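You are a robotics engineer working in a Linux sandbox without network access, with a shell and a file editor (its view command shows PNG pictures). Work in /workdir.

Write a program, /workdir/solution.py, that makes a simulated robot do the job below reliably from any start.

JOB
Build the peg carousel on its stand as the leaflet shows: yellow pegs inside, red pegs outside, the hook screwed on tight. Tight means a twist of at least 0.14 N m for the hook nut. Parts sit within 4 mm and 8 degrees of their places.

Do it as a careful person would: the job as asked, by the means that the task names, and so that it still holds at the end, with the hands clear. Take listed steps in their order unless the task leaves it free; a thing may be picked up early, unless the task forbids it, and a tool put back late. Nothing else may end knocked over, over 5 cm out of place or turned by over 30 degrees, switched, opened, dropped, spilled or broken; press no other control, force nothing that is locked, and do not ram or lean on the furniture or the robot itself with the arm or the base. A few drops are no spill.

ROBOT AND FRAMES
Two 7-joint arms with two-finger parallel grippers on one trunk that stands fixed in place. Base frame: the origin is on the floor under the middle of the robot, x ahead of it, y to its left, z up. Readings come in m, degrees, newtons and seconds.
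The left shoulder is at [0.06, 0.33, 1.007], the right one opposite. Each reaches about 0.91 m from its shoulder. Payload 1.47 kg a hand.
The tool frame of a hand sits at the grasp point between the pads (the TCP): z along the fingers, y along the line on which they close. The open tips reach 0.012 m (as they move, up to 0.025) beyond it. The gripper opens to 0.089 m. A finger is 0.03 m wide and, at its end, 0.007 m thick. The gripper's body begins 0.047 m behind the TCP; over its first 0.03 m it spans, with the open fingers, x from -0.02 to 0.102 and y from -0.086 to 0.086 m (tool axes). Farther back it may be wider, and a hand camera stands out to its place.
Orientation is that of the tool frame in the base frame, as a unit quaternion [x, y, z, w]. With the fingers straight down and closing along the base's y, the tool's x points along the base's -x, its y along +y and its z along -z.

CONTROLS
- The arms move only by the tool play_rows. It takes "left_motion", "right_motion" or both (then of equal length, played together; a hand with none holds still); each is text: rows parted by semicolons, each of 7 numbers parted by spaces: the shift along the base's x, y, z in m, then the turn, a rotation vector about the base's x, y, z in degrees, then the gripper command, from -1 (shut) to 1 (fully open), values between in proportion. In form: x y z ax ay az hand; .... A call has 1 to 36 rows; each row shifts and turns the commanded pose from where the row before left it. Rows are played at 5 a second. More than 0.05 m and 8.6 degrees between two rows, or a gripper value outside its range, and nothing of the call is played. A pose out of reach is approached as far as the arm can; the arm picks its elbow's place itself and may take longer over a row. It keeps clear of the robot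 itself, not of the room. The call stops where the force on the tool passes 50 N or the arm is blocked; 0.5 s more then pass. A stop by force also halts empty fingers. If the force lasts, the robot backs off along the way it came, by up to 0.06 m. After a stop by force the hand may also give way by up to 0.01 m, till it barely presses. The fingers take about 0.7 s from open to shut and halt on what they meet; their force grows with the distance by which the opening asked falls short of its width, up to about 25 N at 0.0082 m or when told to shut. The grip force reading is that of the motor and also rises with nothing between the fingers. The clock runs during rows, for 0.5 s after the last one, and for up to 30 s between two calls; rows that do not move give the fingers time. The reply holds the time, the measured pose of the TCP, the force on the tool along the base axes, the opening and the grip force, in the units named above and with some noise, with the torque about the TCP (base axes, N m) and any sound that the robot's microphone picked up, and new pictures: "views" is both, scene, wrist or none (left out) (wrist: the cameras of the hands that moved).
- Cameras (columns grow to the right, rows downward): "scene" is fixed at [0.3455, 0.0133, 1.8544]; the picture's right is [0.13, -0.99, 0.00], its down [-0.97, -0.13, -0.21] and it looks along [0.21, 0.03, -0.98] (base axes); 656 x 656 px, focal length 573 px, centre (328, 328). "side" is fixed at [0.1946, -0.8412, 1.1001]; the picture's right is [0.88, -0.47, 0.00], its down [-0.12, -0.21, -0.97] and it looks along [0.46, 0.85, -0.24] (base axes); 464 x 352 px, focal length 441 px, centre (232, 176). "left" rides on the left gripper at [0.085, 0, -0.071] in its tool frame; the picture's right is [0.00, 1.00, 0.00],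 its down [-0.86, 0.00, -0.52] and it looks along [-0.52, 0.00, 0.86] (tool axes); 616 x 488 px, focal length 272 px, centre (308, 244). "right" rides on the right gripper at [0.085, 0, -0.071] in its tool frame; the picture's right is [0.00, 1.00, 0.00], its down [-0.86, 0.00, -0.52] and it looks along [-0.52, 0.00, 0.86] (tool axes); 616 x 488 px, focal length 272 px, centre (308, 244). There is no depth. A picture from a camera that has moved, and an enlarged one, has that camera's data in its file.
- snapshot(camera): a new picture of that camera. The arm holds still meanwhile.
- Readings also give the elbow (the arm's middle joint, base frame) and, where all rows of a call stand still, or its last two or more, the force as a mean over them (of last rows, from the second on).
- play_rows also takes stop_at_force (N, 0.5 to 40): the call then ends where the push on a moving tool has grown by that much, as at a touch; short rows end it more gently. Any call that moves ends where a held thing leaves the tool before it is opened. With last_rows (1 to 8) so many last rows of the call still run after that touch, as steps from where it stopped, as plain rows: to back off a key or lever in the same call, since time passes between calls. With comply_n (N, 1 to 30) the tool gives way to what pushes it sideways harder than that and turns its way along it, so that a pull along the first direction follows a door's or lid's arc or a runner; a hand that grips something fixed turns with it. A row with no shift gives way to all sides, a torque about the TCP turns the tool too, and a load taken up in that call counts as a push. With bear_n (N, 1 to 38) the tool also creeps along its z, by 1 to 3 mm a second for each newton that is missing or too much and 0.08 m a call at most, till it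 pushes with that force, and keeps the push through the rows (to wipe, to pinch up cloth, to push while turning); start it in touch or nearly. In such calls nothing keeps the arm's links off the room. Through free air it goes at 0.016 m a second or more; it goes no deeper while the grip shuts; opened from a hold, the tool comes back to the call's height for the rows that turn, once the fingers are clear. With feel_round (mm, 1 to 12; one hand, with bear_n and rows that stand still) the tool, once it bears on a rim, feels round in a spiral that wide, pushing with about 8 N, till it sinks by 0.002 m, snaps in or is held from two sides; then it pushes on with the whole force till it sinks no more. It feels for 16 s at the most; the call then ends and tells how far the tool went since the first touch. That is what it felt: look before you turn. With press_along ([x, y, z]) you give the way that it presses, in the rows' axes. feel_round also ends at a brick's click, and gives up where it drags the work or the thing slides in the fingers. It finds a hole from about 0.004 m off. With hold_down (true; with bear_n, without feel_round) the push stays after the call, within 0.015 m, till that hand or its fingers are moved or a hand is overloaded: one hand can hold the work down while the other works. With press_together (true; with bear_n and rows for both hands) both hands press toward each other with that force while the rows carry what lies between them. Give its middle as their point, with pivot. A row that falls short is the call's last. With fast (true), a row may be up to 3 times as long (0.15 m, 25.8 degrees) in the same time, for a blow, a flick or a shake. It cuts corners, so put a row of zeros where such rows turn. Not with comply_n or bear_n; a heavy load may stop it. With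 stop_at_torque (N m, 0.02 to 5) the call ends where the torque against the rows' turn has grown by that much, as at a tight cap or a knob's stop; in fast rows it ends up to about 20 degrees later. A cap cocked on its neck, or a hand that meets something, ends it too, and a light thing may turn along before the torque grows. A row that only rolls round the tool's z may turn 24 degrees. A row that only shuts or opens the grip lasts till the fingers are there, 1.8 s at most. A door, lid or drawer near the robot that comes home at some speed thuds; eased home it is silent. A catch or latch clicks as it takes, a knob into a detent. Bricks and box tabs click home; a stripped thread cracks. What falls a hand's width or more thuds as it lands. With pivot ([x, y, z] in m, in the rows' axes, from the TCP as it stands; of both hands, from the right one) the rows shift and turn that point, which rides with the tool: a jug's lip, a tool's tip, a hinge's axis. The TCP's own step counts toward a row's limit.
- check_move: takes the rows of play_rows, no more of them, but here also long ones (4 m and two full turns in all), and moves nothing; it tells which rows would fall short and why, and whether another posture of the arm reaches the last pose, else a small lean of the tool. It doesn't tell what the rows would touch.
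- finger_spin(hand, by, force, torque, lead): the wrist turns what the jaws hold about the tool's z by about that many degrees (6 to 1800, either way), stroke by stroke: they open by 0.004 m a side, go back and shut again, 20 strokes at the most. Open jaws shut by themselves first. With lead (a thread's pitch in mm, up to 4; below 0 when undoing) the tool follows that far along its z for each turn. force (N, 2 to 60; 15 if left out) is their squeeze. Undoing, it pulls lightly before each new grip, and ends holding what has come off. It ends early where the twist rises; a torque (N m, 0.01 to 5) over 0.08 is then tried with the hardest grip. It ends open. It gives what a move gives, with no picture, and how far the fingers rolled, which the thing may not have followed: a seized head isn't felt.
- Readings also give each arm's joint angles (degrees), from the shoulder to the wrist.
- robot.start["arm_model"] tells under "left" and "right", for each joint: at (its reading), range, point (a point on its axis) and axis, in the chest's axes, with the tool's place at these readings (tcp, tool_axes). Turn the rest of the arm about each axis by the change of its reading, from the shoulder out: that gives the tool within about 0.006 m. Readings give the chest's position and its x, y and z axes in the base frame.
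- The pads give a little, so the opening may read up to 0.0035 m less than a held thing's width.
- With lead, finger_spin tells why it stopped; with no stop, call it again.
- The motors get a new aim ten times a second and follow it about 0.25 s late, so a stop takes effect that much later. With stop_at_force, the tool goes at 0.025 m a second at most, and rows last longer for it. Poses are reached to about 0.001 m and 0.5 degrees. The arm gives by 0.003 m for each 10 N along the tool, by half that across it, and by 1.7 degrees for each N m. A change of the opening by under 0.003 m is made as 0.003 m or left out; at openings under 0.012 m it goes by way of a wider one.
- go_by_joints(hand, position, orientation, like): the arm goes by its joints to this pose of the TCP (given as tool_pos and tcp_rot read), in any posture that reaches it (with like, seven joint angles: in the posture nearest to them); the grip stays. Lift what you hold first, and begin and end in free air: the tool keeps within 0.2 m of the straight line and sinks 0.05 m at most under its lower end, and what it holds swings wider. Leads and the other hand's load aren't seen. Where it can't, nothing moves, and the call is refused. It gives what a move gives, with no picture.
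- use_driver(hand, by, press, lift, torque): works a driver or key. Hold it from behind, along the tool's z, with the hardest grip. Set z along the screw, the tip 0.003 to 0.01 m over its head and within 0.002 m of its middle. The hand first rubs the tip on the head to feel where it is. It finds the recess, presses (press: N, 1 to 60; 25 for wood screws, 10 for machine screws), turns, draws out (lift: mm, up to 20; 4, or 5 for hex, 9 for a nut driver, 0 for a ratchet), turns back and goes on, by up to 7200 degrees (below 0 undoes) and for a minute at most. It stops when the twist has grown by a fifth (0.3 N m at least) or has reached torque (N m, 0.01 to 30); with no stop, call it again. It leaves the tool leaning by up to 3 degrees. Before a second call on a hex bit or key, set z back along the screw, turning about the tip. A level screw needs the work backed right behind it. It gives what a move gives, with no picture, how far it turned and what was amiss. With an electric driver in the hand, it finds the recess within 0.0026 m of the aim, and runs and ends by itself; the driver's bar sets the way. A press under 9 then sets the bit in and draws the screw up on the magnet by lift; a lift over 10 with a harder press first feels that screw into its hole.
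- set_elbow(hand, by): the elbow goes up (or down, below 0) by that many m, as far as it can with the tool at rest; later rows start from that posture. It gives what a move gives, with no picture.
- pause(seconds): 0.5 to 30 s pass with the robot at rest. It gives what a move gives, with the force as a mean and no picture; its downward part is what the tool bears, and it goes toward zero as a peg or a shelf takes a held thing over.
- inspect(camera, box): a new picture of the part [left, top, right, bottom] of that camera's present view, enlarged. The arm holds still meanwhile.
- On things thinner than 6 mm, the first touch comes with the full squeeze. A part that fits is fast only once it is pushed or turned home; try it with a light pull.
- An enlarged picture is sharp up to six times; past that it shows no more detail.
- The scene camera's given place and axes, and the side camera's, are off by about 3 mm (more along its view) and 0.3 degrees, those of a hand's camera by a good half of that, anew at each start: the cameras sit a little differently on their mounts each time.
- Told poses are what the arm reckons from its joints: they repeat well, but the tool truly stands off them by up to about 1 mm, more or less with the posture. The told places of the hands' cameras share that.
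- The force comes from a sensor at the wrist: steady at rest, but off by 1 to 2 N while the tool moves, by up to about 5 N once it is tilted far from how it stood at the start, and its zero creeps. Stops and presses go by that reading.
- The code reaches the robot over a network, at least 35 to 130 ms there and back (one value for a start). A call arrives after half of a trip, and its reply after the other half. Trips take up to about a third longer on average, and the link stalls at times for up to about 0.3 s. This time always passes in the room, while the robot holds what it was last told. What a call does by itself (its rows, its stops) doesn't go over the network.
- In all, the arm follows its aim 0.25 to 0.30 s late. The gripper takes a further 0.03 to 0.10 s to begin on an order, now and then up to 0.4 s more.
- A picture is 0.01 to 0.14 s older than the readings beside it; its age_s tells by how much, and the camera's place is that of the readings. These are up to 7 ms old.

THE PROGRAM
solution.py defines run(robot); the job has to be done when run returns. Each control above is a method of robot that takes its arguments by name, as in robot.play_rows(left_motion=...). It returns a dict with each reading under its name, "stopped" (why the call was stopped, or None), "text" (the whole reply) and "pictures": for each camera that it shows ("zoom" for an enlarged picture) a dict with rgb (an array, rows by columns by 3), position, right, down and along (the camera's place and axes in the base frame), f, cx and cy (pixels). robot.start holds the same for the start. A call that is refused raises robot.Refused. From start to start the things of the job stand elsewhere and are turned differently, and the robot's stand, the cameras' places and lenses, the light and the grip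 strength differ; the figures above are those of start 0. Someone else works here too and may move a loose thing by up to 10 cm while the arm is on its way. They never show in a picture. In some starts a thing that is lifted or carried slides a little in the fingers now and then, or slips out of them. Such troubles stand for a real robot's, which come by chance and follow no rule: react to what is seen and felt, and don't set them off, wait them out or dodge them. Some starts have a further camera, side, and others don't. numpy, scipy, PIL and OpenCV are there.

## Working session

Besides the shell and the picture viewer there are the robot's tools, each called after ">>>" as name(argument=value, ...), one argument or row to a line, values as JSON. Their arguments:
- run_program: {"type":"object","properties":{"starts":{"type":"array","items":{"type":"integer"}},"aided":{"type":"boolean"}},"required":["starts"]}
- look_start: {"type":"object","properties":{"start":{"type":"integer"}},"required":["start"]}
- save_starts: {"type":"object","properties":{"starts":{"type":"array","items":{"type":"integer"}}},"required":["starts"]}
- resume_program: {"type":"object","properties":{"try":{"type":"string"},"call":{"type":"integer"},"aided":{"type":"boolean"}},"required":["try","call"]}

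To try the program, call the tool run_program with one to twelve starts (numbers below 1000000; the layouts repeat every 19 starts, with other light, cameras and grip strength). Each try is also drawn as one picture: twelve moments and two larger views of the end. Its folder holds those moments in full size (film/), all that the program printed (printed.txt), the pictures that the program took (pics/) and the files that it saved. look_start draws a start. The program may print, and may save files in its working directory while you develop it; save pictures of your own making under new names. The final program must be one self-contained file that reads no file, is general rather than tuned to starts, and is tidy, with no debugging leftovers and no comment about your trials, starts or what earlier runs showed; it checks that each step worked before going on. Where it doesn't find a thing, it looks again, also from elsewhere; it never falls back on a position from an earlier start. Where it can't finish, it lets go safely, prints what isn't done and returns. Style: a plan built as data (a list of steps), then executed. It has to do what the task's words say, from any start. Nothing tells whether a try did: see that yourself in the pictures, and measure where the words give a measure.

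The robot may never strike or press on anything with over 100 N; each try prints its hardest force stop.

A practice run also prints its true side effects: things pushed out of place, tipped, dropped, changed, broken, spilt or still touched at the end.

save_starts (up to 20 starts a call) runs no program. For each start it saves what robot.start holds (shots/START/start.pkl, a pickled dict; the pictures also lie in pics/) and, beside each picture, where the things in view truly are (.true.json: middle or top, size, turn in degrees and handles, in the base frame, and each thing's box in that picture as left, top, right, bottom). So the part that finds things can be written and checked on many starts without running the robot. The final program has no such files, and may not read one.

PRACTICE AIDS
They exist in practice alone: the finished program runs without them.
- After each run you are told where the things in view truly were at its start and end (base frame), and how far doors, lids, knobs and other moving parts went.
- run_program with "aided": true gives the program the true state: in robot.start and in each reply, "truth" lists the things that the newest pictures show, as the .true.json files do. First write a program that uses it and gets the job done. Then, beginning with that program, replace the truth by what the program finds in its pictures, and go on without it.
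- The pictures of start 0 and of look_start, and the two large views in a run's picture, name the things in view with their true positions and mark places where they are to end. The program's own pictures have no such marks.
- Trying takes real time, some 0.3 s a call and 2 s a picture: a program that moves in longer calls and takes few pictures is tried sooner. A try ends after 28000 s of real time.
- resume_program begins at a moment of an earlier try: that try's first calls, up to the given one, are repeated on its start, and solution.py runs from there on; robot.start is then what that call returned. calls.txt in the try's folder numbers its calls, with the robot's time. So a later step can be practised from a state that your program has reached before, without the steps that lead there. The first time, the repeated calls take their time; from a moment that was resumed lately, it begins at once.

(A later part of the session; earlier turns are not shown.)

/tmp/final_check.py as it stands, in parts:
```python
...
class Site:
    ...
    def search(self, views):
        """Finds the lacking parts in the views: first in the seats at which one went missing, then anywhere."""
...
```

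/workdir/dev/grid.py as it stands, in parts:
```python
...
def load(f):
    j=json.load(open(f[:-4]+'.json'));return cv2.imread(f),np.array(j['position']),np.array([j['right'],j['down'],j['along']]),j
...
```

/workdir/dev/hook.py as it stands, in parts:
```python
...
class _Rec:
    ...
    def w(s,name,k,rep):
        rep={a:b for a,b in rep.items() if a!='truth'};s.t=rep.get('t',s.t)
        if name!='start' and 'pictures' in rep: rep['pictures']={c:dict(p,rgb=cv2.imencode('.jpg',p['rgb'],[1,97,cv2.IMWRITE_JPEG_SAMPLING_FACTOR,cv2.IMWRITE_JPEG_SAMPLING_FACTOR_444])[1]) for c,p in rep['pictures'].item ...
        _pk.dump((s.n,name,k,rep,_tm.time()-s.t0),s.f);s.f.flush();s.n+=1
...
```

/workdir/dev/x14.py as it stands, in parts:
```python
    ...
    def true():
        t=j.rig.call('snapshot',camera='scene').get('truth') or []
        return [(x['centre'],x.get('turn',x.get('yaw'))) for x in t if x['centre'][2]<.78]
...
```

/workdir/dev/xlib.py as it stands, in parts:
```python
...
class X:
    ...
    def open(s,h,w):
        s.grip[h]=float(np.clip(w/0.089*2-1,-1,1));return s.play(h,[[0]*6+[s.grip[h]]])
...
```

```bash
cd /workdir && cat src/70_site.py; sed -n 225,282p src/66_planner.py
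```

```text
# ---------------------------------------------------------------- what is where

class Site:
    """The robot at the bench, with what it knows of the loose parts and of the carousel so far."""

    def __init__(self, robot):
        self.rig = Rig(robot)
        self.hands = list(self.rig.hands.values())
        self.bench, self.loose, self.missed, self.doubted = None, [], self.rig.missed, []
        self.surveys = self.setbacks = 0
        self.hub = Seat(HUBS, None, np.eye(4))
        self.arm_seats = arms = [Seat(ARMS, self.hub, slot) for slot in SLOTS]
        self.groups = {"every other slot": arms[::2], "the slots between": arms[1::2],
                       "the stud": [Seat(HOOKS, self.hub, pose(None, (0, 0, 0.012)))],
                       "the inner holes": [Seat(YELLOW_PEGS, arm, pose(None, (0.054, 0, 0.012))) for arm in arms],
                       "the outer holes": [Seat(RED_PEGS, arm, pose(None, (0.100, 0, 0.012))) for arm in arms]}
        self.seats = [seat for group in self.groups.values() for seat in group]

    @property
    def parts(self):
        return self.loose + [seat.part for seat in self.seats if seat.part]

    @property
    def spokes(self):
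        """Points that span the carousel's arms."""
        return carry(self.bench.hub, prism(circle(130, 12), [12]) * MM)

    def others(self, *parts):
        """All known bodies but these parts."""
        left_out = [part.kind.shape for part in parts if part.kind is HUBS]
        return [body for body in self.bench.bodies if body[0] not in left_out] + [p.body for p in self.parts if p not in parts]

    def clutter(self, *without):
        return Clutter(self.others(*without), self.bench.ground)

    def airspace(self, hand):
        """What a travelling hand keeps clear of: also the other hand and any part that is not where it was."""
        load = [hand.other.load.body] if hand.other.load else []
        return Clutter(self.others() + hand.other.bodies + load, self.bench.above_loose)

    def go(self, hand, goal, opening=None):
        """Travels to the goal; where no straight way suits the arm, by way of its rest."""
        if hand.route(goal, self.airspace(hand)) is None:
            self.retire(hand)
            above = raised(goal, max(0, self.bench.mat[2, 3] + 0.27 - goal[2, 3]))
            if hand.route(goal, self.airspace(hand)) is None and np.isfinite(hand.chain.solve(above[None], 3)[1][0]):
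                hand.swing(above)
        hand.travel(goal, self.airspace(hand), opening)

    def retire(self, hand):
        """Takes a hand to its rest, where it hides nothing and is in nobody's way."""
        if np.linalg.norm(hand.tool[:3, 3] - hand.rest[:3, 3]) < 0.01:
            return
        if self.bench and hand.route(hand.rest, self.airspace(hand)):
            hand.travel(hand.rest, self.airspace(hand))
        elif self.bench:
            hand.move(raised(hand.tool, max(0.0, self.bench.mat[2, 3] + 0.27 - hand.tool[2, 3])))
        if abs(hand.reading("joint angles") - hand.chain.solve(hand.rest[None])[0][0]).max() > 25 and not hand.swing(hand.rest):
            hand.move(pose(hand.tool[:3, :3], blend(hand.tool, hand.rest, 0.5)[:3, 3]))
            hand.swing(hand.rest)

    def watch(self, hand, target, azimuth, elevation, distance):
        """Brings the hand's camera to look at the target; tells whether it could."""
        self.retire(hand.other)
        goal = hand.vantage(target, way(side_of(hand.name) * azimuth, elevation), distance, self.airspace(hand))
        if goal is not None:
            with suppress(Setback):
                self.go(hand, goal, FULL_OPENING)
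                return True
        return False

    def find_bench(self):
        """Finds the hub and the mat, and on them and on the finger pads how the cameras sit."""
        if self.hub.part:
            return
        cameras = [self.rig.scene, *(hand.camera for hand in self.hands)]
        for camera in cameras:
            camera.mount.offset = np.eye(4)
        for camera in cameras[:1] + cameras:
            view = camera.take(camera.whole().centre, 1)
            hub, likeness = spot(HUB_FACE, "light", view, (0.62, 0, 0.82), (0.25, 0.35), range(0, 60, 6))
            if likeness > 0.55:
                break
        else:
            raise Setback("the hub is not in sight")
        mat = spot(BARE_MAT, "mat", view, hub[:3, 3] - UP * HUB_HEIGHT, (0.1, 0.1), np.arange(-6, 7, 1.5))[0]
        self.bench = Bench(hub, mat)
        wide, close = [view], self.rig.scene.look(carry(hub, HUB.corners))
        for hand, (azimuth, elevation, distance) in itertools.product(self.hands, ((170, 62, 0.33), (110, 55, 0.19))):
            if self.watch(hand, hub[:3, 3], azimuth - 15 * (self.setbacks % 3), elevation, distance):
                wide.append(hand.camera.take(hand.camera.whole().centre, 1))
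                close += hand.camera.look(carry(hub, HUB.corners), 0.004)
        for view in wide[::-1]:
            view.balance(self.bench.grid(range(-150, 151, 20), range(-420, 421, 20)))
        self.bench = measured_bench(self.bench, close, wide, [view for view in wide if view.mount is not cameras[0].mount])
        self.hub.part = Part(HUBS, self.bench.hub)

    def refit(self, part, views, reaches=(2, 1, 0, 0), **options):
        """Measures a known part anew; tells whether the views bear it out."""
        found = fit(part.kind.shape, part.kind.colour, part.pose, views, self.others(part), reaches, **options)
        part.score = found.score
        if found.score > 0.4:
            part.pose = found.pose
        return found.score > 0.4

    def about_hub(self, degrees):
        axis = pose(None, self.bench.hub[:3, 3])
        return axis @ pose(turn(degrees)) @ inverse(axis)

    def follow(self, part, found):
        """Notes how the carousel has turned on its stand, or shifted by more than a camera errs, from one part of it."""
        shift = (found - part.pose)[:3, 3] * (1, 1, 0)
        shift *= part.kind is HUBS and np.linalg.norm(shift) > 3 * MM
        moved = shifted(self.about_hub(heading(found[:3, 0] @ part.pose[:3, :3])), shift)
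        self.bench = Bench(shifted(self.bench.hub, shift), self.bench.mat)
        for seat in (self.hub, *self.seats):
            if seat.part:
                seat.part.pose = moved @ seat.part.pose

    def sight(self, host, views, loads):
        """The fit of the hub or of one of its arms; if it is sure, the carousel is taken to be where it shows it."""
        prior, fits = stiffness(1.5 * MM, (0.7, 1, 2) if host.kind is ARMS else (0.2, 0.2, 2)), []
        for wide, yaw in itertools.product(((), (7, 5, 4)), (0, 2.5, -2.5, 5, -5)):
            fits.append(fit(host.kind.shape, host.kind.colour, self.about_hub(yaw) @ host.pose, views,
                            self.others(host) + loads, (*wide, 3, 2, 1, 0, 0, 0), prior, doubt=0.1 * MM))
            if fits[-1].score > 0.75 or fits[-1].expected < 35:
                break
        best = max(fits, key=lambda f: f.score)
        log("   host", [round(f.score, 2) for f in fits], best.expected, tw(host.pose, best.pose))
        if best.sure:
            self.follow(host, best.pose)
        return best

    def tipped(self, toward, degrees):
        """The hub's pose when the carousel has tipped toward a point, over the rim on which it stands."""
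        hub = self.hub.part.pose
        out = unit((toward - hub[:3, 3]) * (1, 1, 0))
        rim = pose(None, hub[:3, 3] + 0.02 * out - 0.035 * UP)
        return rim @ pose(spin(np.cross(UP, out) * np.radians(degrees))) @ inverse(rim) @ hub

    def sight_carousel(self, views):
        """The hub's pose as the views have its six arms, fitted as one, if they show them."""
        hub, others = self.hub.part.pose, self.others(*(seat.part for seat in self.arm_seats))
        guesses = [self.about_hub(yaw) @ hub for yaw in (0, -4, 4)] + [self.tipped(seat.pose[:3, 3], 6) for seat in self.arm_seats]
        fits = [fit(STAR, "blue", T, views, others, (10, 7, 5, 4, 3, 2, 1, 1, 0, 0), stiffness(3 * MM, 3), doubt=0.1 * MM) for T in guesses]
        best = max(fits, key=lambda f: f.merit)
        log("   star", [round(f.score, 2) for f in fits], best.expected, tw(self.hub.part.pose, best.pose))
        _FITS.append((STAR, best, others)); shot("star")
        return best.pose if best.score > 0.25 and best.expected > 300 else None

    def glance(self, hand):
        """A picture of the carousel past the hand's load."""
        view = hand.camera.look(self.spokes)[0]
        view.blockers.append(hand.load.body)
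        return view

    def moved_share(self, before, after, moved):
        """How much of the way to another pose of its hub the carousel has gone between two glances; NaN if unseen."""
        hub, seated = self.hub.part.pose, [seat.part for seat in self.seats if seat.part]
        points = np.vstack([visible_edges(*part.body, before, self.others(part), 2)[0] for part in seated])
        points = (points[:, None] + np.vstack([np.eye(3), -np.eye(3)]) * MM).reshape(-1, 3)
        shares = np.linspace(0, 1, 5)
        places = [carry(blend(hub, moved, share) @ inverse(hub), points) for share in shares]
        seen = after.shows(places[0]) & after.shows(places[-1])
        if seen.sum() < 100:
            return np.nan

        def colours(view, at):
            return sample(cv2.GaussianBlur(view.rgb, (0, 0), 1.5), view.project(at[seen])[0][None])

        unlike = [abs(colours(after, at) - colours(before, points)).mean() for at in places]
        log("   unlike", np.round(unlike, 1), seen.sum())
        return shares[np.argmin(unlike)]

    def lacking(self, kind):
        return kind.count - sum(part.kind is kind for part in self.parts)

    def look_around(self, point):
        """Pictures of the table about a point, from three sides."""
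        hand = self.rig.hands["left" if point[1] > 0 else "right"]
        ring = carry(pose(None, point), box(range(-240, 241, 30), range(-270, 271, 30), (0, 60)) * MM)
        ring = ring[self.bench.over_table(ring) & ~self.bench.by_leaflet(ring)]
        views = []
        for azimuth, elevation in ((100, 50), (175, 62), (-100, 50)):
            if self.watch(hand, point, azimuth + 25 * ((self.surveys + 1) % 3 - 1), elevation, 0.36):
                views += hand.camera.look(ring, tiles=2)
        return views

    def survey(self):
        """Checks the known loose parts from above, and looks around until all the others are found."""
        for hand in self.hands:
            self.retire(hand)
        above = self.rig.scene.look(self.bench.grid(range(-207, 231, 40), range(-510, 511, 40), (-9, 60)), tiles=3)
        steady = stiffness(0.5 * MM, 0.5)
        for part in list(self.loose):
            seen = fit(part.kind.shape, part.kind.colour, part.pose, above, self.others(part), (2, 1, 0, 0), steady)
            if seen.expected > 15 and seen.score < 0.45:
                self.lose(part)
        halves, ends = list(self.bench.grid([0], (270, -270))), list(self.bench.grid((-90, 90), (100, -100)))
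        missed = [np.r_[point[:2].clip(halves[1][:2] - 0.13, halves[0][:2] + 0.13), halves[0][2]] for point in self.missed]
        views = list(above)
        for points in (missed[:2], halves, None, ends[:2], ends[2:]):
            doubtful = [part for part in self.loose if part.score < SURE]
            if not doubtful and not any(map(self.lacking, KINDS)):
                break
            points = [part.middle for part in doubtful[:2]] if points is None else points
            views += [view for point in points for view in self.look_around(point)]
            if points:
                self.search(views)
        self.missed.clear()
        self.surveys += 1
        if any(map(self.lacking, KINDS)) and self.setbacks < 2:
            raise Setback("not all the parts are in sight")

    def search(self, views):
        """Finds the lacking parts in the views: first in the seats at which one went missing, then anywhere."""
        self.loose = [part for part in self.loose if part.score >= SURE]
        for seat in self.seats:
            if not seat.part and self.lacking(seat.kind) and any(np.linalg.norm(point - seat.pose[:3, 3]) < 0.06 for point in self.missed):
                best = best_fit(seat.kind, [raised(seat.pose @ twin, 4 * MM) for twin in seat.kind.twins], views, self.others())
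                log("   in seat?", seat.kind.name, round(best.score, 2), best.expected, np.round(seat.misfit(best.pose), 3))
                if best.sure and seat.holds(best.pose):
                    seat.part = Part(seat.kind, best.pose, best.score)
        found = []
        for kind in filter(self.lacking, KINDS):
            found += find_parts(kind, views, self.bench, self.others())[:self.lacking(kind)]
            self.loose += [part for part in found if part.kind is kind]
        for part in found:
            self.refit(part, views)
        for part, seat in itertools.product(found, self.seats):
            if seat.kind is part.kind and not seat.part and seat.holds(part.pose):
                seat.part = part
                self.loose.remove(part)

    def lose(self, part):
        """Forgets where a part is, but not where to look for it first."""
        self.missed.append(part.middle)
        self.loose = [other for other in self.loose if other is not part]
            if room < 4 * MM:
                return room
    return room


def meeting(kind, giver, given, taker, taken, clutter, spots):
    """The best pass between two hands with these grips, if there is one."""
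    room = passing_room(kind.shape, given, taken)
    if room < 4 * MM:
        return None
    a, b = given.pose[2, :3], taken.pose[2, :3]
    across = unit(a - b) * side_of(taker.name)
    down = unit(a + b + 1e-3 * (given.pose[0, :3] - across * (across @ given.pose[0, :3])))
    frame = np.column_stack([np.cross(down, across), across, -down])
    turns = [turn(yaw, 0, roll) @ turn(0, pitch) @ frame.T for yaw, roll, pitch in
             itertools.product((0, -25, 25), (0, -20, 20), (0, -20, -45, 20))]
    poses = np.array([pose(R, spot - R @ kind.shape.middle) for R in turns for spot in spots])
    cost, postures = 0, []
    for hand, grip in ((giver, given), (taker, taken)):
        tools = poses @ inverse(grip.pose)
        joints, awkward = hand.chain.solve(tools)
        cost = cost + awkward + hand.chain.solve(tools @ pose(None, -UP * HOVER), margin=8)[1] + ramp(tools[:, 2, 2], -0.5, 0.3)
        postures.append((hand, grip, tools, joints))
    cost = cost / 2 + 4 * (poses[:, 2, 3] - poses[:, 2, 3].min())
    for k in np.argsort(cost)[:min(12, np.isfinite(cost).sum())]:
        shapes = [(gripper_shape(grip.width + PASS_PLAY), tools[k]) for _, grip, tools, _ in postures]
        one, two = (hand.chain.bodies(joints[k])[2:] for hand, _, _, joints in postures)
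        if all(clutter.gap(*body) >= 0.015 for body in shapes + [(kind.shape, poses[k])]) and apart(Clutter(one, None), two, 0.02):
            return Pass(poses[k], taker, taken, 3 + cost[k] + 2 * ramp(room, 10 * MM, 4 * MM))
    return None


def passed_transfer(picks, places, clutter, spots):
    """The best way from any of the picks to any of the places by one pass between the hands, or else by two."""
    kind = picks[0].target.kind
    firsts, lasts = ([hold for name in HANDS for hold in best_holds([s for s in stations if s.hand.name == name], 24)]
                     for stations in (picks, places))
    pairs, best = sorted(itertools.product(firsts, lasts), key=lambda pair: pair[0].cost + pair[1].cost), None
    meet = lru_cache(None)(lambda *holds: meeting(kind, *holds, clutter, spots))
    for first, last in pairs:
        if best and best.cost <= first.cost + last.cost + 3.5:
            break
        step = first.hand is not last.hand and meet(first.hand, first.grip, last.hand, last.grip)
        if step and (not best or first.cost + last.cost + step.cost < best.cost):
            best = Transfer(first, last, (step,))
    between = {grip.family: grip for grip in sorted(kind.grips, key=lambda grip: -grip.cost) if grip.family[3] % 45 == 0}
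    between = sorted(between.values(), key=lambda grip: grip.cost)
    for first, last in [pair for pair in pairs if pair[0].hand is pair[1].hand][:20]:
        hand, other = first.hand, first.hand.other
        for grip in between:
            if best and best.cost <= first.cost + last.cost + grip.cost + 8:
                break
            there = passing_room(kind.shape, grip, last.grip) >= 4 * MM and meet(hand, first.grip, other, grip)
            back = there and meet(other, grip, hand, last.grip)
            if back and (not best or first.cost + last.cost + there.cost + back.cost < best.cost):
                best = Transfer(first, last, (there, back))
                break
    return best
```

```bash
cd /workdir && cat dev/d2.sh; cat dev/hook.py; ls runs/047_start143; sed -n 1,5p runs/047_start143/printed.txt; grep -n -E "host|check|press" runs/047_start143/printed.txt | sed -n 40,110p | cut -c1-170
```

```text
#!/bin/bash
# d2.sh run from to  (call numbers): full log between
awk -v a=$2 -v b=$3 '{n=substr($1,2)+0} n>=a&&n<=b' /workdir/runs/$1/diag.txt | grep -v '\] CK \|\]  *far ' | sed 's/np.float64//g; s/np.int64//g; s/array//g; s/stopped in row/row/; s/the force on the tool changed by as much as was asked.*/force/; s/  */ /g; s/^\[\([0-9]*\) [0-9]*\]/\1/' | cut -c1-${4:-170}


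# ======== dev only
import pickle as _pk, time as _tm, sys as _sys, os as _os, json as _js, traceback as _tb
np.set_printoptions(precision=4,suppress=True,linewidth=170)
_LOG=None
def log(*a):
    global _LOG
    if _LOG is None: _LOG=open('diag.txt','w')
    print('[%d %.0f]'%(REC.n,REC.t),*a,file=_LOG,flush=True)
class _Rec:
    def __init__(s,r,start,n):
        s.r=r;s.start=start;s.Refused=r.Refused;s.f=open('log.pk','wb');s.n=n;s.t=0;s.t0=_tm.time();s.w('start',{},start)
    def w(s,name,k,rep):
        rep={a:b for a,b in rep.items() if a!='truth'};s.t=rep.get('t',s.t)
        if name!='start' and 'pictures' in rep: rep['pictures']={c:dict(p,rgb=cv2.imencode('.jpg',p['rgb'],[1,97,cv2.IMWRITE_JPEG_SAMPLING_FACTOR,cv2.IMWRITE_JPEG_SAMPLING_FACTOR_444])[1]) for c,p in rep['pictures'].items()}
        _pk.dump((s.n,name,k,rep,_tm.time()-s.t0),s.f);s.f.flush();s.n+=1
    def __getattr__(s,name):
        def f(**k):
            try: rep=getattr(s.r,name)(**k)
            except s.Refused as e: log('REFUSED',name,e);raise
            s.w(name,k,rep)
            if rep.get('stopped'): log('   stop:',str(rep['stopped'])[:150])
            snd=[l for l in rep.get('text','').split('\n') if 'sound' in l.lower() or 'heard' in l.lower()]
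            if snd: log('   sound:',snd)
            return rep
        return f
def ypr(T): return np.round(Rotation.from_matrix(T[:3,:3]).as_euler('ZYX',degrees=True),1)
def tw(A,B): return (np.r_[(inverse(A)@B)[:3,3]*1e3,np.degrees(Rotation.from_matrix(A[:3,:3].T@B[:3,:3]).as_rotvec())]).round(1)
def show(h): return '%s %s ax%s f%d p%d op%d lean%.0f c%.1f%s'%(h.hand.name[0],np.round(h.grip.family[0]).astype(int).tolist(),np.argmax(np.abs(h.grip.family[1])),h.grip.family[2],h.grip.family[3],h.opening-h.grip.width,lean(-(h.station.pose@inverse(h.grip.pose))[:3,2]),h.cost,' far%d'%(h.far*1e3)*(h.far>HOVER)+' slide%s'%(h.slide[:2]*1e3).round()*bool(h.slide.any()))
def _cams(j): return [j.rig.scene]+[h.camera for h in j.hands]
def _pt(p): return p and (p.kind.name,p.pose,p.score)
def save(j,tag):
    if not j.hub.part: return
    _os.makedirs('ck',exist_ok=True)
    _pk.dump(dict(hubpart=j.hub.part.pose,hub=j.bench.hub,mat=j.bench.mat,mounts=[(c.mount.offset,c.mount.grey) for c in _cams(j)],loose=[_pt(p) for p in j.loose],seats=[_pt(s.part) for s in j.seats],home=[s.home for s in j.seats],
        hands=[(h.asked,_pt(h.load),h.grip) for h in j.hands],missed=j.missed,tag=tag,extra={k:v for k,v in vars(j).items() if isinstance(v,(int,float,bool))}),open('ck/%d.pk'%(REC.n-1),'wb'));log('CK',REC.n-1,tag)
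def restore(j,c):
    K={k.name:k for k in KINDS};P=lambda t:t and Part(K[t[0]],*t[1:])
    j.bench=Bench(c['hub'],c['mat']);j.hub.part=Part(HUBS,c.get('hubpart',c['hub']@pose(turn(-4))));j.loose=[P(t) for t in c['loose']];j.missed[:]=c['missed'];vars(j).update(c['extra'])
    for s,t,h in zip(j.seats,c['seats'],c.get('home') or map(bool,c['seats'])): s.part,s.home=P(t),h
    for cam,(o,g) in zip(_cams(j),c['mounts']): cam.mount.offset,cam.mount.grey=o,g
    for h,(a,p,g) in zip(j.hands,c['hands']): h.asked,h.load,h.grip=a,P(p),g
def _wrap(cls,name,before=None,after=None):
    f=getattr(cls,name,None)
    if f is None: return
    def g(s,*a,**k):
        x=before(s,*a) if before else None
        try: r=f(s,*a,**k)
        except Setback as e:
            if not hasattr(e,'seen'): e.seen=1;log('SETBACK in',name,':',e)
            raise
        if after: after(s,x,r,*a)
        return r
    setattr(cls,name,g)
_fit=fit;_FITS=[];_NF=[0]
def fit(*a,**k):
    f=_fit(*a,**k);_FITS[:]=_FITS[-3:]+[(a[0],f,a[4] if len(a)>4 else k.get('others',()))];return f
def shot(tag,n=1):
    _os.makedirs('fits',exist_ok=True);items=_FITS[-n:]
    for v in dict.fromkeys(s.view for _,f,_ in items for s in f.sightings):
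        im=v.rgb[...,::-1].astype('u1').copy()
        for shape,f,others in items:
            for s in f.sightings:
                if s.view is v:
                    w,nn,o=visible_edges(shape,s.pose,v,others,1)
                    for p,k in zip(v.project(w)[0],o): cv2.circle(im,tuple(((p-.5)*16).astype(int)),12,(0,255,0) if k else (255,0,255),-1,cv2.LINE_AA,4)
        cv2.putText(im,'%d %s '%(REC.n-1,tag)+' '.join('%.2f'%f.score for _,f,_ in items),(5,18),0,.6,(255,255,255),2)
        _NF[0]+=1;cv2.imwrite('fits/%04d_%s_%d.jpg'%(REC.n-1,tag,_NF[0]),im);break
def _refit(s,x,r,part,views,*a):
    if len(views)<3: log('   refit',part.kind.name,'%.2f'%part.score,_FITS[-1][1].expected,tw(x,_FITS[-1][1].pose));shot('refit')
def _instrument():
    _wrap(Job,'find_bench',None,lambda s,x,r:(log('bench',s.bench.hub[:3,3],ypr(s.bench.hub),(s.bench.mat-s.bench.hub)[:3,3]),save(s,'bench')))
    _wrap(Job,'survey',None,lambda s,x,r,*a:(log('survey',*[k.name+str(sorted(round(p.score*100) for p in s.loose if p.kind is k)) for k in KINDS]),save(s,'survey')))
    _wrap(Job,'look_around',lambda s,p:log('   look around',p.round(3)))
    _wrap(Job,'plan',lambda s,*a:_tm.time(),lambda s,x,r,*a:log('plan',r and (r.pick.station.target.kind.name,r.pick.station.pose[:3,3].round(3),ypr(r.pick.station.pose).round(),show(r.pick),'->',round(heading((r.place.station.pose-s.bench.hub)[:3,3])),show(r.place),[round(q.cost,1) for q in r.passes]),'%.1fs'%(_tm.time()-x)))
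    _wrap(Job,'park',lambda s,p,*a:log('park',p.kind.name,p.pose[:3,3].round(3)),lambda s,x,r,*a:save(s,'parked %s'%r))
    _wrap(Job,'refit',lambda s,p,*a:p.pose,_refit)
    _wrap(Job,'close_in',None,lambda s,x,r,h,*a:log('   seized %.1f'%(h.reading('opening')*1e3),h.reading('contact_force'),h.reading('grasp_force')))
    _wrap(Job,'pick');_wrap(Job,'recognise');_wrap(Job,'go');_wrap(Job,'set_down')
    _wrap(Job,'hand_over',lambda s,*a:log('  pass'),lambda s,x,r,*a:save(s,'passed'))
    _wrap(Job,'measure_load',lambda s,h,*a:h.grip,lambda s,x,r,h,*a:(log('   in hand %.2f'%h.load.score,(twist_between(x,h.grip)*[1e3,1e3,1e3,57,57,57]).round(1)),shot('hand')))
    _wrap(Job,'line_up',lambda s,h,seat,twin,*a:seat.pose@twin,lambda s,x,r,h,*a:(log('   lined up %.2f'%_FITS[-1][1].score,tw(x,r),'left',tw(r,h.load.pose)),shot('line',2)))
    _wrap(Job,'lower',lambda s,h,*a:h.reading('contact_force'),lambda s,x,r,h,*a:log('   lowered, left %.1f'%(r*1e3),(h.reading('contact_force')-x).round(1),h.reading('torque')))
    _wrap(Job,'set_in',None,lambda s,x,r,*a:save(s,'set in'))
    _wrap(Job,'put_away',lambda s,*a:log('put away'));_wrap(Job,'free',lambda s,*a:log('free'));_wrap(Job,'fill');_wrap(Job,'settle',None,lambda s,x,r,*a:AIDED and log('   TRUE',truth(s)));_wrap(Job,'hang',None,lambda s,x,r,*a:AIDED and log('   TRUE',r,truth(s)))
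    for n in ('tighten','level','look_over'): _wrap(Job,n,lambda s,*a,n=n:log(n),lambda s,x,r,*a,n=n:save(s,n))
def truth(j):
    t=j.rig.call('snapshot',camera='scene').get('truth') or []
    if sum('arm' in x['name'] and x['centre'][2]>.8 for x in t)<3: return None
    hub=j.bench.hub[:3,3];P=np.array([x['centre'] for x in t if 'arm' in x['name'] and x['centre'][2]>.785])
    c=np.linalg.lstsq(np.c_[P[:,:2]-hub[:2],np.ones(len(P))],P[:,2],rcond=None)[0]
    out=[]
    for x in t:
        if 'peg' in x['name'] and x['centre'][2]>.79:
            p=np.array(x['centre']);out.append(round(float(p[2]+.0195-.016-np.r_[p[:2]-hub[:2],1]@c)*1e3,1))
    return 'tilt %.1f z %.1f n%d'%(np.degrees(np.hypot(*c[:2])),(c[2]-.815)*1e3,len(P)),'gap',out
_run=run;_NAMES={f:n for c in (Site,Job) for n,f in vars(c).items() if callable(f)}
def run(robot):
    global REC,AIDED
    AIDED='truth' in robot.start
    _instrument();PLAN[:]=[(a,getattr(Job,_NAMES[f]),*b) for a,f,*b in PLAN];start,n=robot.start,0
    if _os.path.exists('/workdir/dev/resume.json'):
        d,n=_js.load(open('/workdir/dev/resume.json'));first=_pk.load(open('/workdir/runs/%s/log.pk'%d,'rb'))[3]
        start={**first,**{k:v for k,v in robot.start.items() if k!='pictures'}};c=_pk.load(open('/workdir/runs/%s/ck/%d.pk'%(d,n),'rb'));init=Job.__init__
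        def again(s,r): init(s,r);restore(s,c)
        Job.__init__=again
    REC=_Rec(robot,start,n)
    try: _run(REC)
    except Exception: log(_tb.format_exc());raise
    finally: print('real %.0f s, cpu %.0f s, calls %d'%(_tm.time()-REC.t0,_tm.process_time(),REC.n))
calls.txt
ck
diag.txt
film
film.png
fits
log.pk
pics
printed.txt
solution.py
The carousel is built.
real 2310 s, cpu 173 s, calls 711
```

```bash
cd /workdir && sed -n 1,225p src/66_planner.py | grep -n -A48 "def fingertip_poses"; cat src/10_shapes.py | sed -n 75,158p
```

```text
177:def fingertip_poses(hand, point, clutter):
178-    """The best tool poses that have the shut fingertips on a point, as (cost, hand, pose, the arm's bodies)."""
179-    turns = np.array(list(itertools.product(range(0, 360, 15), (0, 15, -15, 30, -30, 45, -45))))
180-    tools = np.array([pose(facing(*t), point - facing(*t) @ (-13 * np.sign(t[1]), 0, finger_tip(0)) * MM) for t in turns])
181-    joints, awkward = hand.chain.solve(tools, 6)
182-    cost = awkward + (turns[:, 1] / 35) ** 2 + abs(joints[:, 6] - hand.reading("joint angles")[6]) / 300
183-    shut, options = gripper_shape(0), []
184-    for k in np.argsort(cost)[:np.isfinite(cost).sum()]:
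185-        ends = [raised(tools[k], z) for z in (-0.004, PRESS_HOVER / 2, PRESS_HOVER)]
186-        if hand.reaches(ends).all() and all(clutter.spacing(shut, T, 5 * MM) > 4 * MM for T in ends):
187-            options.append((cost[k], hand, tools[k], [(shut, tools[k]), *hand.chain.bodies(joints[k])[1:]]))
188-    return options[:60]
189-
190-
191-def pressing_poses(hands, points, clutter):
192-    """A hand and its tool pose for each of one or two points that are to be pressed together, if there are any."""
193-    best, chosen = np.inf, None
194-    for order in itertools.permutations(hands, len(points)):
195-        firsts, *seconds = [fingertip_poses(hand, point, clutter) for hand, point in zip(order, points)]
196-        for cost, hand, tool, bodies in firsts:
197-            if not seconds and cost < best:
198-                best, chosen = cost, {hand: tool}
199-            taken = seconds and cost < best and Clutter(bodies, None)
200-            for more, other, other_tool, other_bodies in seconds[0] if taken else ():
201-                if cost + more >= best:
202-                    break
203-                room = min(taken.spacing(*body, 0.05) for body in other_bodies)
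204-                if room > 0.015 and (total := cost + more + 2 * ramp(room, 0.05, 0.015)) < best:
205-                    best, chosen = total, {hand: tool, other: other_tool}
206-    return chosen
207-
208-
209-PASS_PLAY = 12
210-
211-
212-@lru_cache(None)
213-def passing_room(shape, given, taken):
214-    """The least room between two grippers, and between them and the part, while it changes hands."""
215-    if given.pose[2, :3] @ taken.pose[2, :3] > 0.3:
216-        return 0.0
217-    room = 0.01
218-    for still, moving in ((given, taken), (taken, given)):
219-        other = carry(moving.pose @ inverse(still.pose), gripper_shape(still.width).cloud)
220-        other = other[np.linalg.norm(other, axis=1) < 0.25]
221-        opened = gripper_shape(moving.width + PASS_PLAY)
222-        for back in (0, 0.02, 0.045, HOVER):
223-            room = min(room, opened.distance(other + UP * back).min(),
224-                       2 * opened.distance(carry(moving.pose, shape.cloud) + UP * back).min())
225-            if room < 4 * MM:
        normals, offsets = np.split(ConvexHull(self.corners).equations, [3], axis=1)
        centre = self.cloud.mean(0)
        feet = centre - normals * (normals @ centre[:, None] + offsets)
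        steady = normals[(normals @ feet.T + offsets).max(0) < 1e-7] @ R.T
        down = steady[steady[:, 2].argmin()]
        return spin(units(np.cross(UP, down)) * np.radians(lean(-down))) @ R


def thinned(points, cell):
    return points[np.unique(np.floor(points / cell + 0.5), axis=0, return_index=True)[1]]


def box(xs, ys, zs):
    return np.array(list(itertools.product(xs, ys, zs)), float)


def circle(radius, sides, start=0.0, end=360.0):
    angles = np.radians(np.linspace(start, end, sides + 1))
    return radius * np.c_[np.cos(angles), np.sin(angles)]


def ball(radius, step):
    return radius * np.array([turn(a, b)[:, 0] for a in range(0, 360, step) for b in range(-90, 91, step)])


def prism(outline, zs):
    return np.array([(x, y, z) for x, y in outline for z in zs], float)


def lathe(profile, sides=32):
    return np.vstack([prism(circle(radius, sides)[:-1], [z]) for radius, z in profile])


def arm_shape(bar=6.0, high=12.0, back=7.0, inner=54.0, outer=100.0, hole=(7.9, 5.8), frame=(11.5, 9.5),
              tenon=(6.0, 4.5, 20.0), lead=(1.5, 1.5, 3.0)):
    """Origin where the tenon meets the bar; x along the bar, z up."""
    pieces = [box((-back, inner - hole[0]), (-bar, bar), (0, high)),
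              box((inner + hole[0], outer - hole[0]), (-bar, bar), (0, high)),
              np.vstack([box((-tenon[0], tenon[0]), (-tenon[1], tenon[1]), (lead[2] - tenon[2], 1)),
                         box((lead[0] - tenon[0], tenon[0] - lead[0]), (lead[1] - tenon[1], tenon[1] - lead[1]), [-tenon[2]])])]
    corner = np.array(frame) - 2 + circle(2, 2, 0, 90)
    rim = np.vstack([corner * sign for sign in itertools.product((1, -1), repeat=2)])
    for middle, axis, sign in itertools.product((inner, outer), (0, 1), (1, -1)):
        wall = rim.copy()
        wall[:, axis] = sign * np.maximum(rim[:, axis], hole[axis])
        pieces.append(prism(wall + (middle, 0), (0, high)))
    return Shape(pieces)


def peg_shape(head=(10.0, 8.0, 11.0), radius=2.0, half=4.5, top=7.35, waist=(5.0, 30.0), toe=(5.0, 44.0),
              tip=(3.4, 50.0)):
    """Origin under the head's middle; x along the head's long side, z up."""
    core = box((radius - head[0], head[0] - radius), (radius - head[1], head[1] - radius), (radius, head[2] - radius))
    sections = [box((-w, w), (-half, half), [-z]) for w, z in ((top, -1), waist, toe, tip)]
    return Shape([(core[:, None] + ball(radius, 30)).reshape(-1, 3), np.vstack(sections[:2]), np.vstack(sections[1:])], 1.5)


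def hook_shape(disc=(27.0, 12.0), boss=(11.0, 22.0), wire=4.0, stem=35.0, ring=(0.0, 57.0, 19.0), span=(-60.0, 190.5), bevel=1.2):
    """Origin under the disc's middle; z along the stem, x toward the ring's closed side."""
    arc = circle(ring[2], 12, *span) + ring[:2]
    path = np.vstack([(0, boss[1] - 1), (0, stem), arc])
    steps = np.diff(path, axis=0)
    steps /= np.linalg.norm(steps, axis=1, keepdims=True)
    ways = np.vstack([steps[:1], steps[1:] + steps[:-1], steps[-1:]])
    hoops = [[(x - u * way[1], v, z + u * way[0]) for u, v in circle(wire, 12)[:-1]]
             for (x, z), way in zip(path, map(unit, ways))]
    return Shape([lathe([(disc[0] - bevel, 0), (disc[0], bevel), (disc[0], disc[1] - bevel), (disc[0] - bevel, disc[1])]),
                  lathe([(boss[0], disc[1] - 1), (boss[0], boss[1] - 1), (boss[0] - 1, boss[1])], 16),
                  *[a + b for a, b in zip(hoops, hoops[1:])]], 2.0)


def hub_shape(radius=34.0, at=22.0, slot=(6.4, 4.9), boss=(8.0, 12.0), stud=(4.0, 23.0), deep=69.0):
    """Origin in the middle of the top face; x toward a slot. Its edges are the rims of that face."""
    shape = Shape([lathe([(radius, -35), (radius, 0)], 48), lathe([(boss[0], -1), boss], 16),
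                   lathe([(stud[0], 0), stud], 12), lathe([(26, -deep), (26, -30)], 16),
                   lathe([(44, -deep), (44, 9 - deep)], 24)])
    samples = [(radius * turn(a)[:, 0], turn(a)[:, 1], UP, turn(a)[:, 0]) for a in range(0, 360, 3)]
    for place, side, share in itertools.product(range(0, 360, 60), range(4), np.linspace(-0.75, 0.75, 6)):
        out, along = turn(place + 90 * side).T[:2]
        point = at * turn(place)[:, 0] + slot[side % 2] * out + share * slot[1 - side % 2] * along
        samples.append((point, along, UP, -out))
    point, *directions = np.array(samples).transpose(1, 0, 2)
    shape.edges = (point * MM, *directions)
    return shape
```

```bash
cd /workdir && cat > dev/t34.py <<'EOF'
import sys,glob,re,numpy as np
# per peg: yaw change of its arm at line-up, after letting go, after pressing
allA=[];allB=[];allC=[]
for pat in sys.argv[1:]:
  for d in sorted(glob.glob('/workdir/runs/'+pat)):
    rows=[];cur=None;stage=None
    for l in open(d+'/diag.txt'):
        m=re.match(r'\[(\d+) \d+\] +(.*)',l)
        if not m: continue
        n,t=int(m[1]),m[2]
        if t.startswith('plan') and 'peg' in t:
            a=re.search(r"'->', (-?\d+)",t)
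            cur=dict(n=n,kind=t.split("'")[1][0],ang=a and int(a[1]),A=[],B=[],C=[]);rows.append(cur);stage='A'
        elif t.startswith('plan'): cur=None
        elif cur and t.startswith('lowered'): stage='B'
        elif cur and t.startswith('press'): stage='C'
        elif cur and t.startswith('host'):
            v=re.findall(r'\[([^\]]*)\]',t);sc=max(map(float,re.findall(r'\d\.\d+',v[0])));w=list(map(float,v[-1].split()))
            if sc>.6: cur[stage].append(w[5])
    print(d.split('/')[-1],' '.join('%s%s:%s/%s/%s'%(r['kind'],r['ang'],*['%.1f'%sum(r[k]) if r[k] else '-' for k in 'ABC']) for r in rows))
    for r in rows:
        for k,al in zip('ABC',(allA,allB,allC)):
            if r[k]: al.append((r['kind']=='y',sum(r[k])))
for k,al in zip('ABC',(allA,allB,allC)):
    al=np.array(al)
    for y in (1,0): v=al[al[:,0]==y,1];print(k,'yellow' if y else 'red',len(v),'rms %.2f'%np.sqrt((v**2).mean()),'share>1: %.2f'%(abs(v)>1).mean())
EOF
python dev/t34.py '046*' '047*'
```

```text
046_start133 y25:1.4/0.2/0.1 y-153:-1.8/0.4/0.2 y-34:0.3/0.2/-0.8 y85:1.4/-0.2/0.9 y-93:-1.2/0.0/-1.2 y145:1.1/-0.4/0.3 r26:0.3/0.1/0.1 r-153:-1.1/-0.1/0.0 r-34:-0.7/-0.7/0.7 r85:2.6/0.0/0.1 r-92:-2.0/0.0/-0.2 r145:0.9/0.4/0.2
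046_start134 y-35:1.3/-0.5/-0.8 y85:0.5/0.4/0.2 y-153:-0.8/-0.1/0.3 y26:1.0/0.1/0.7 y147:-1.1/0.1/0.7 y-93:-0.7/0.2/0.3 r27:0.5/0.0/0.0 r-152:-0.8/0.0/1.0 r88:0.3/0.1/-0.2 r-33:-0.8/-0.2/-0.7 r146:0.9/0.3/0.5 r-92:-0.4/-0.1/-0.1
046_start135 y-155:0.8/0.0/0.4 y26:0.2/0.0/1.2 y-93:0.3/-0.1/0.3 y87:-1.0/0.2/0.2 y-33:1.5/0.0/0.8 y147:-2.6/0.0/-0.4 r24:2.0/0.1/0.3 r-154:-0.2/0.0/0.1 r-34:1.1/-0.1/-0.6 r86:-1.4/0.0/0.2 r145:-0.4/0.1/0.1 r-95:1.6/-0.1/-1.2
046_start136 y-155:0.8/0.5/-0.6 y26:0.5/-0.3/-0.3 y86:-0.1/-0.4/-0.3 y-35:0.8/0.0/0.3 y146:0.1/-0.2/1.7 y-92:-0.6/0.3/-0.7 r-153:0.4/0.1/-0.4 r27:-0.7/0.0/-0.1 r86:-0.3/0.1/0.1 r-34:-0.7/0.0/0.2 r146:1.8/-0.1/0.4 r-92:-0.5/0.0/-0.4
046_start137 y-34:-0.6/0.1/-1.8 y84:1.7/0.0/-0.4 y-155:-1.2/0.0/0.5 y24:1.9/-0.4/1.0 y147:-1.9/-0.1/-0.1 y-95:1.6/-0.4/-0.4 r-34:1.0/-0.8/0.5 r86:-0.5/0.0/0.4 r-154:-0.4/0.0/0.0 r25:0.5/-0.5/-0.4 r145:0.4/0.0/0.2 r-94:-0.1/0.0/-0.7
046_start138 y85:0.5/0.7/0.4 y-32:-/-/- y-33:-0.8/0.3/-0.3 y-155:0.1/0.3/0.2 y26:0.1/0.8/-0.9 y146:-0.3/-0.1/-0.5 y-95:0.7/0.1/-0.3 r-33:-0.5/0.1/-1.0 r85:1.6/0.0/0.0 r-153:-0.1/-0.1/0.7 r27:-1.2/0.0/-0.7 r146:0.8/0.5/-0.1 r-93:-/-/- r-93:-0.3/0.2/-0.4
046_start139 y145:0.3/-0.4/0.9 y26:0.2/0.0/0.0 y-33:-1.1/-0.1/0.3 y-94:0.8/0.0/0.6 y87:-0.5/0.3/0.5 y-152:-1.0/0.1/-0.3 r-153:0.3/0.0/0.3 r27:-0.1/0.1/-0.9 r87:1.3/0.1/-0.3 r-92:-0.8/-0.2/0.2 r-33:-0.5/0.0/-0.4 r146:0.7/-0.3/0.9
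046_start140 y-95:0.3/0.1/0.2 y26:0.2/0.4/0.1 y86:-0.9/-0.3/0.1 y-154:0.6/-0.1/1.0 y-33:-1.3/-0.1/-0.7 y145:1.7/0.0/0.7 r27:-0.6/0.0/0.5 r-153:0.7/-0.1/-0.8 r-93:0.2/0.7/0.1 r88:-0.4/0.5/-0.1 r148:-/-/- r149:0.3/-0.1/0.2 r-30:-2.4/-0.1/0.0
047_start141 y145:0.7/-0.1/0.1 y26:-/-/- y26:0.3/0.3/0.0 y-33:-0.6/-0.2/-0.5 y-155:-0.2/0.0/0.6 y-94:1.0/0.1/-0.1 y87:-1.1/0.5/-0.1 r26:-0.5/0.0/0.2 r-154:0.6/0.0/0.2 r87:0.1/-0.2/-0.2 r-34:0.4/0.0/-0.3 r146:2.3/0.0/-0.2 r-92:-1.7/0.0/-0.4
047_start142 y146:0.1/-0.7/0.4 y26:1.2/0.0/0.4 y-33:-1.6/0.1/-0.7 y-155:0.4/0.0/0.9 y86:0.1/0.4/-0.5 y-93:-0.8/-0.2/0.9 r26:0.5/0.3/-0.4 r-153:-0.2/0.0/0.9 r88:-0.6/0.5/0.2 r-92:-1.1/0.1/-0.1 r-33:-/-/- r-33:-0.6/-0.2/-0.2 r146:1.1/-0.1/-0.4
047_start143 y145:0.4/-0.3/0.5 y26:0.3/0.0/-0.2 y-154:-0.4/0.0/0.5 y-34:-0.6/0.0/-0.2 y85:0.6/0.0/-0.3 y-94:0.5/-0.5/0.3 r26:0.1/0.0/0.6 r-153:-1.2/-0.1/-0.7 r85:1.2/0.0/-0.3 r-94:-0.2/0.1/-0.3 r-34:0.1/0.0/-0.5 r145:1.0/-0.1/0.2
047_start144 y145:0.7/-0.1/0.3 y-34:0.3/0.0/0.2 y27:0.0/0.1/-0.4 y-153:-1.4/-0.2/0.5 y85:0.5/0.3/-0.2 y-94:0.7/0.0/0.6 r-152:-1.8/0.0/0.1 r26:1.7/-0.1/-0.3 r87:-0.3/0.0/-0.2 r-34:1.4/0.2/-0.6 r147:-1.7/0.3/0.0 r-94:1.9/-0.2/-0.2
047_start145 y-155:0.6/0.0/-1.3 y84:1.4/0.0/0.5 y-94:-0.3/0.0/0.3 y26:0.0/0.0/-0.1 y-34:-0.1/-1.0/0.7 y146:1.0/-0.1/1.1 r148:-0.2/0.2/0.0 r-92:-0.8/0.1/0.2 r27:0.3/0.0/0.1 r-152:-1.1/0.2/0.2 r87:1.2/0.0/0.5 r-31:-0.5/-0.1/-0.1
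047_start146 y26:0.7/-0.5/1.5 y147:-0.1/-0.4/-0.2 y-94:0.3/0.4/-1.3 y-155:1.4/0.5/0.4 y88:-1.4/0.0/-0.5 y-34:1.1/-0.2/0.9 r28:-1.2/0.0/1.2 r-153:1.1/0.0/-0.4 r-32:-0.2/0.0/-0.3 r88:-2.2/0.2/0.7 r146:1.2/0.0/-0.2 r-93:-0.7/-0.1/0.0
047_start147 y-35:0.1/0.0/-1.0 y-155:0.3/0.1/-0.7 y24:1.8/-0.1/0.5 y86:-0.8/0.0/0.5 y146:-0.2/0.0/1.0 y-93:-0.8/0.0/-0.1 r-34:0.2/-0.9/-0.6 r85:1.2/-0.8/0.9 r-153:-1.6/0.1/0.6 r25:1.6/0.4/0.8 r148:-1.1/0.2/0.3 r-93:-0.7/-0.3/0.0
047_start148 y26:1.2/-0.1/0.1 y-154:0.6/0.1/0.1 y88:-1.4/-0.1/0.1 y-93:-0.1/0.0/-0.1 y146:2.1/-0.6/0.8 y-31:-0.2/-0.1/-0.2 r-153:-0.2/0.1/- r28:-3.3/0.1/-0.3 r85:1.5/0.0/0.0 r-34:0.8/-0.4/-0.9 r146:1.5/0.0/-0.1 r-92:-2.1/0.5/-0.4
A yellow 96 rms 0.96 share>1: 0.30
A red 96 rms 1.12 share>1: 0.39
B yellow 96 rms 0.28 share>1: 0.00
B red 96 rms 0.25 share>1: 0.00
C yellow 96 rms 0.64 share>1: 0.08
C red 95 rms 0.46 share>1: 0.02
```

```bash
cd /workdir && ls shots | head -30; ls shots/0 shots/0/pics; python - <<'EOF'
import json,glob
for f in sorted(glob.glob('/workdir/shots/0/**/*.true.json',recursive=True)):
    d=json.load(open(f));print(f,type(d),len(d))
    L=d if isinstance(d,list) else d.get('things',d)
    print([x['name'] for x in L])
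    for x in L:
        if 'peg' not in x['name'] and 'arm' not in x['name']: print('  ',x)
EOF
```

```text
0
1
10
11
12
13
14
15
16
17
18
2
3
4
5
6
7
8
9
shots/0:
pics
start.pkl

shots/0/pics:
000_left.json
000_left.png
000_left.true.json
000_right.json
000_right.png
000_right.true.json
000_scene.json
000_scene.png
000_scene.true.json
000_side.json
000_side.png
000_side.true.json
/workdir/shots/0/pics/000_left.true.json <class 'dict'> 2
['carousel arm', 'hanging peg', 'hanging peg', 'carousel arm', 'hanging peg', 'hanging peg', 'carousel arm', 'hanging peg', 'hanging peg', 'carousel arm', 'hanging peg', 'hanging peg', 'carousel arm', 'hanging peg', 'hanging peg', 'carousel arm']
/workdir/shots/0/pics/000_right.true.json <class 'dict'> 2
['carousel arm', 'hanging peg', 'hanging peg', 'carousel arm', 'hanging peg', 'hanging peg', 'carousel arm', 'hanging peg', 'hanging peg', 'carousel arm', 'hanging peg', 'hanging peg', 'carousel arm', 'hanging peg', 'hanging peg', 'carousel arm']
/workdir/shots/0/pics/000_scene.true.json <class 'dict'> 2
['carousel arm', 'hanging peg', 'hanging peg', 'carousel arm', 'hanging peg', 'hanging peg', 'carousel arm', 'hanging peg', 'hanging peg', 'carousel arm', 'hanging peg', 'hanging peg', 'carousel arm', 'hanging peg', 'hanging peg', 'carousel arm']
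/workdir/shots/0/pics/000_side.true.json <class 'dict'> 2
['carousel arm', 'hanging peg', 'hanging peg', 'carousel arm', 'hanging peg', 'hanging peg', 'carousel arm', 'hanging peg', 'hanging peg', 'carousel arm', 'hanging peg', 'hanging peg', 'carousel arm', 'hanging peg', 'hanging peg', 'carousel arm']
```

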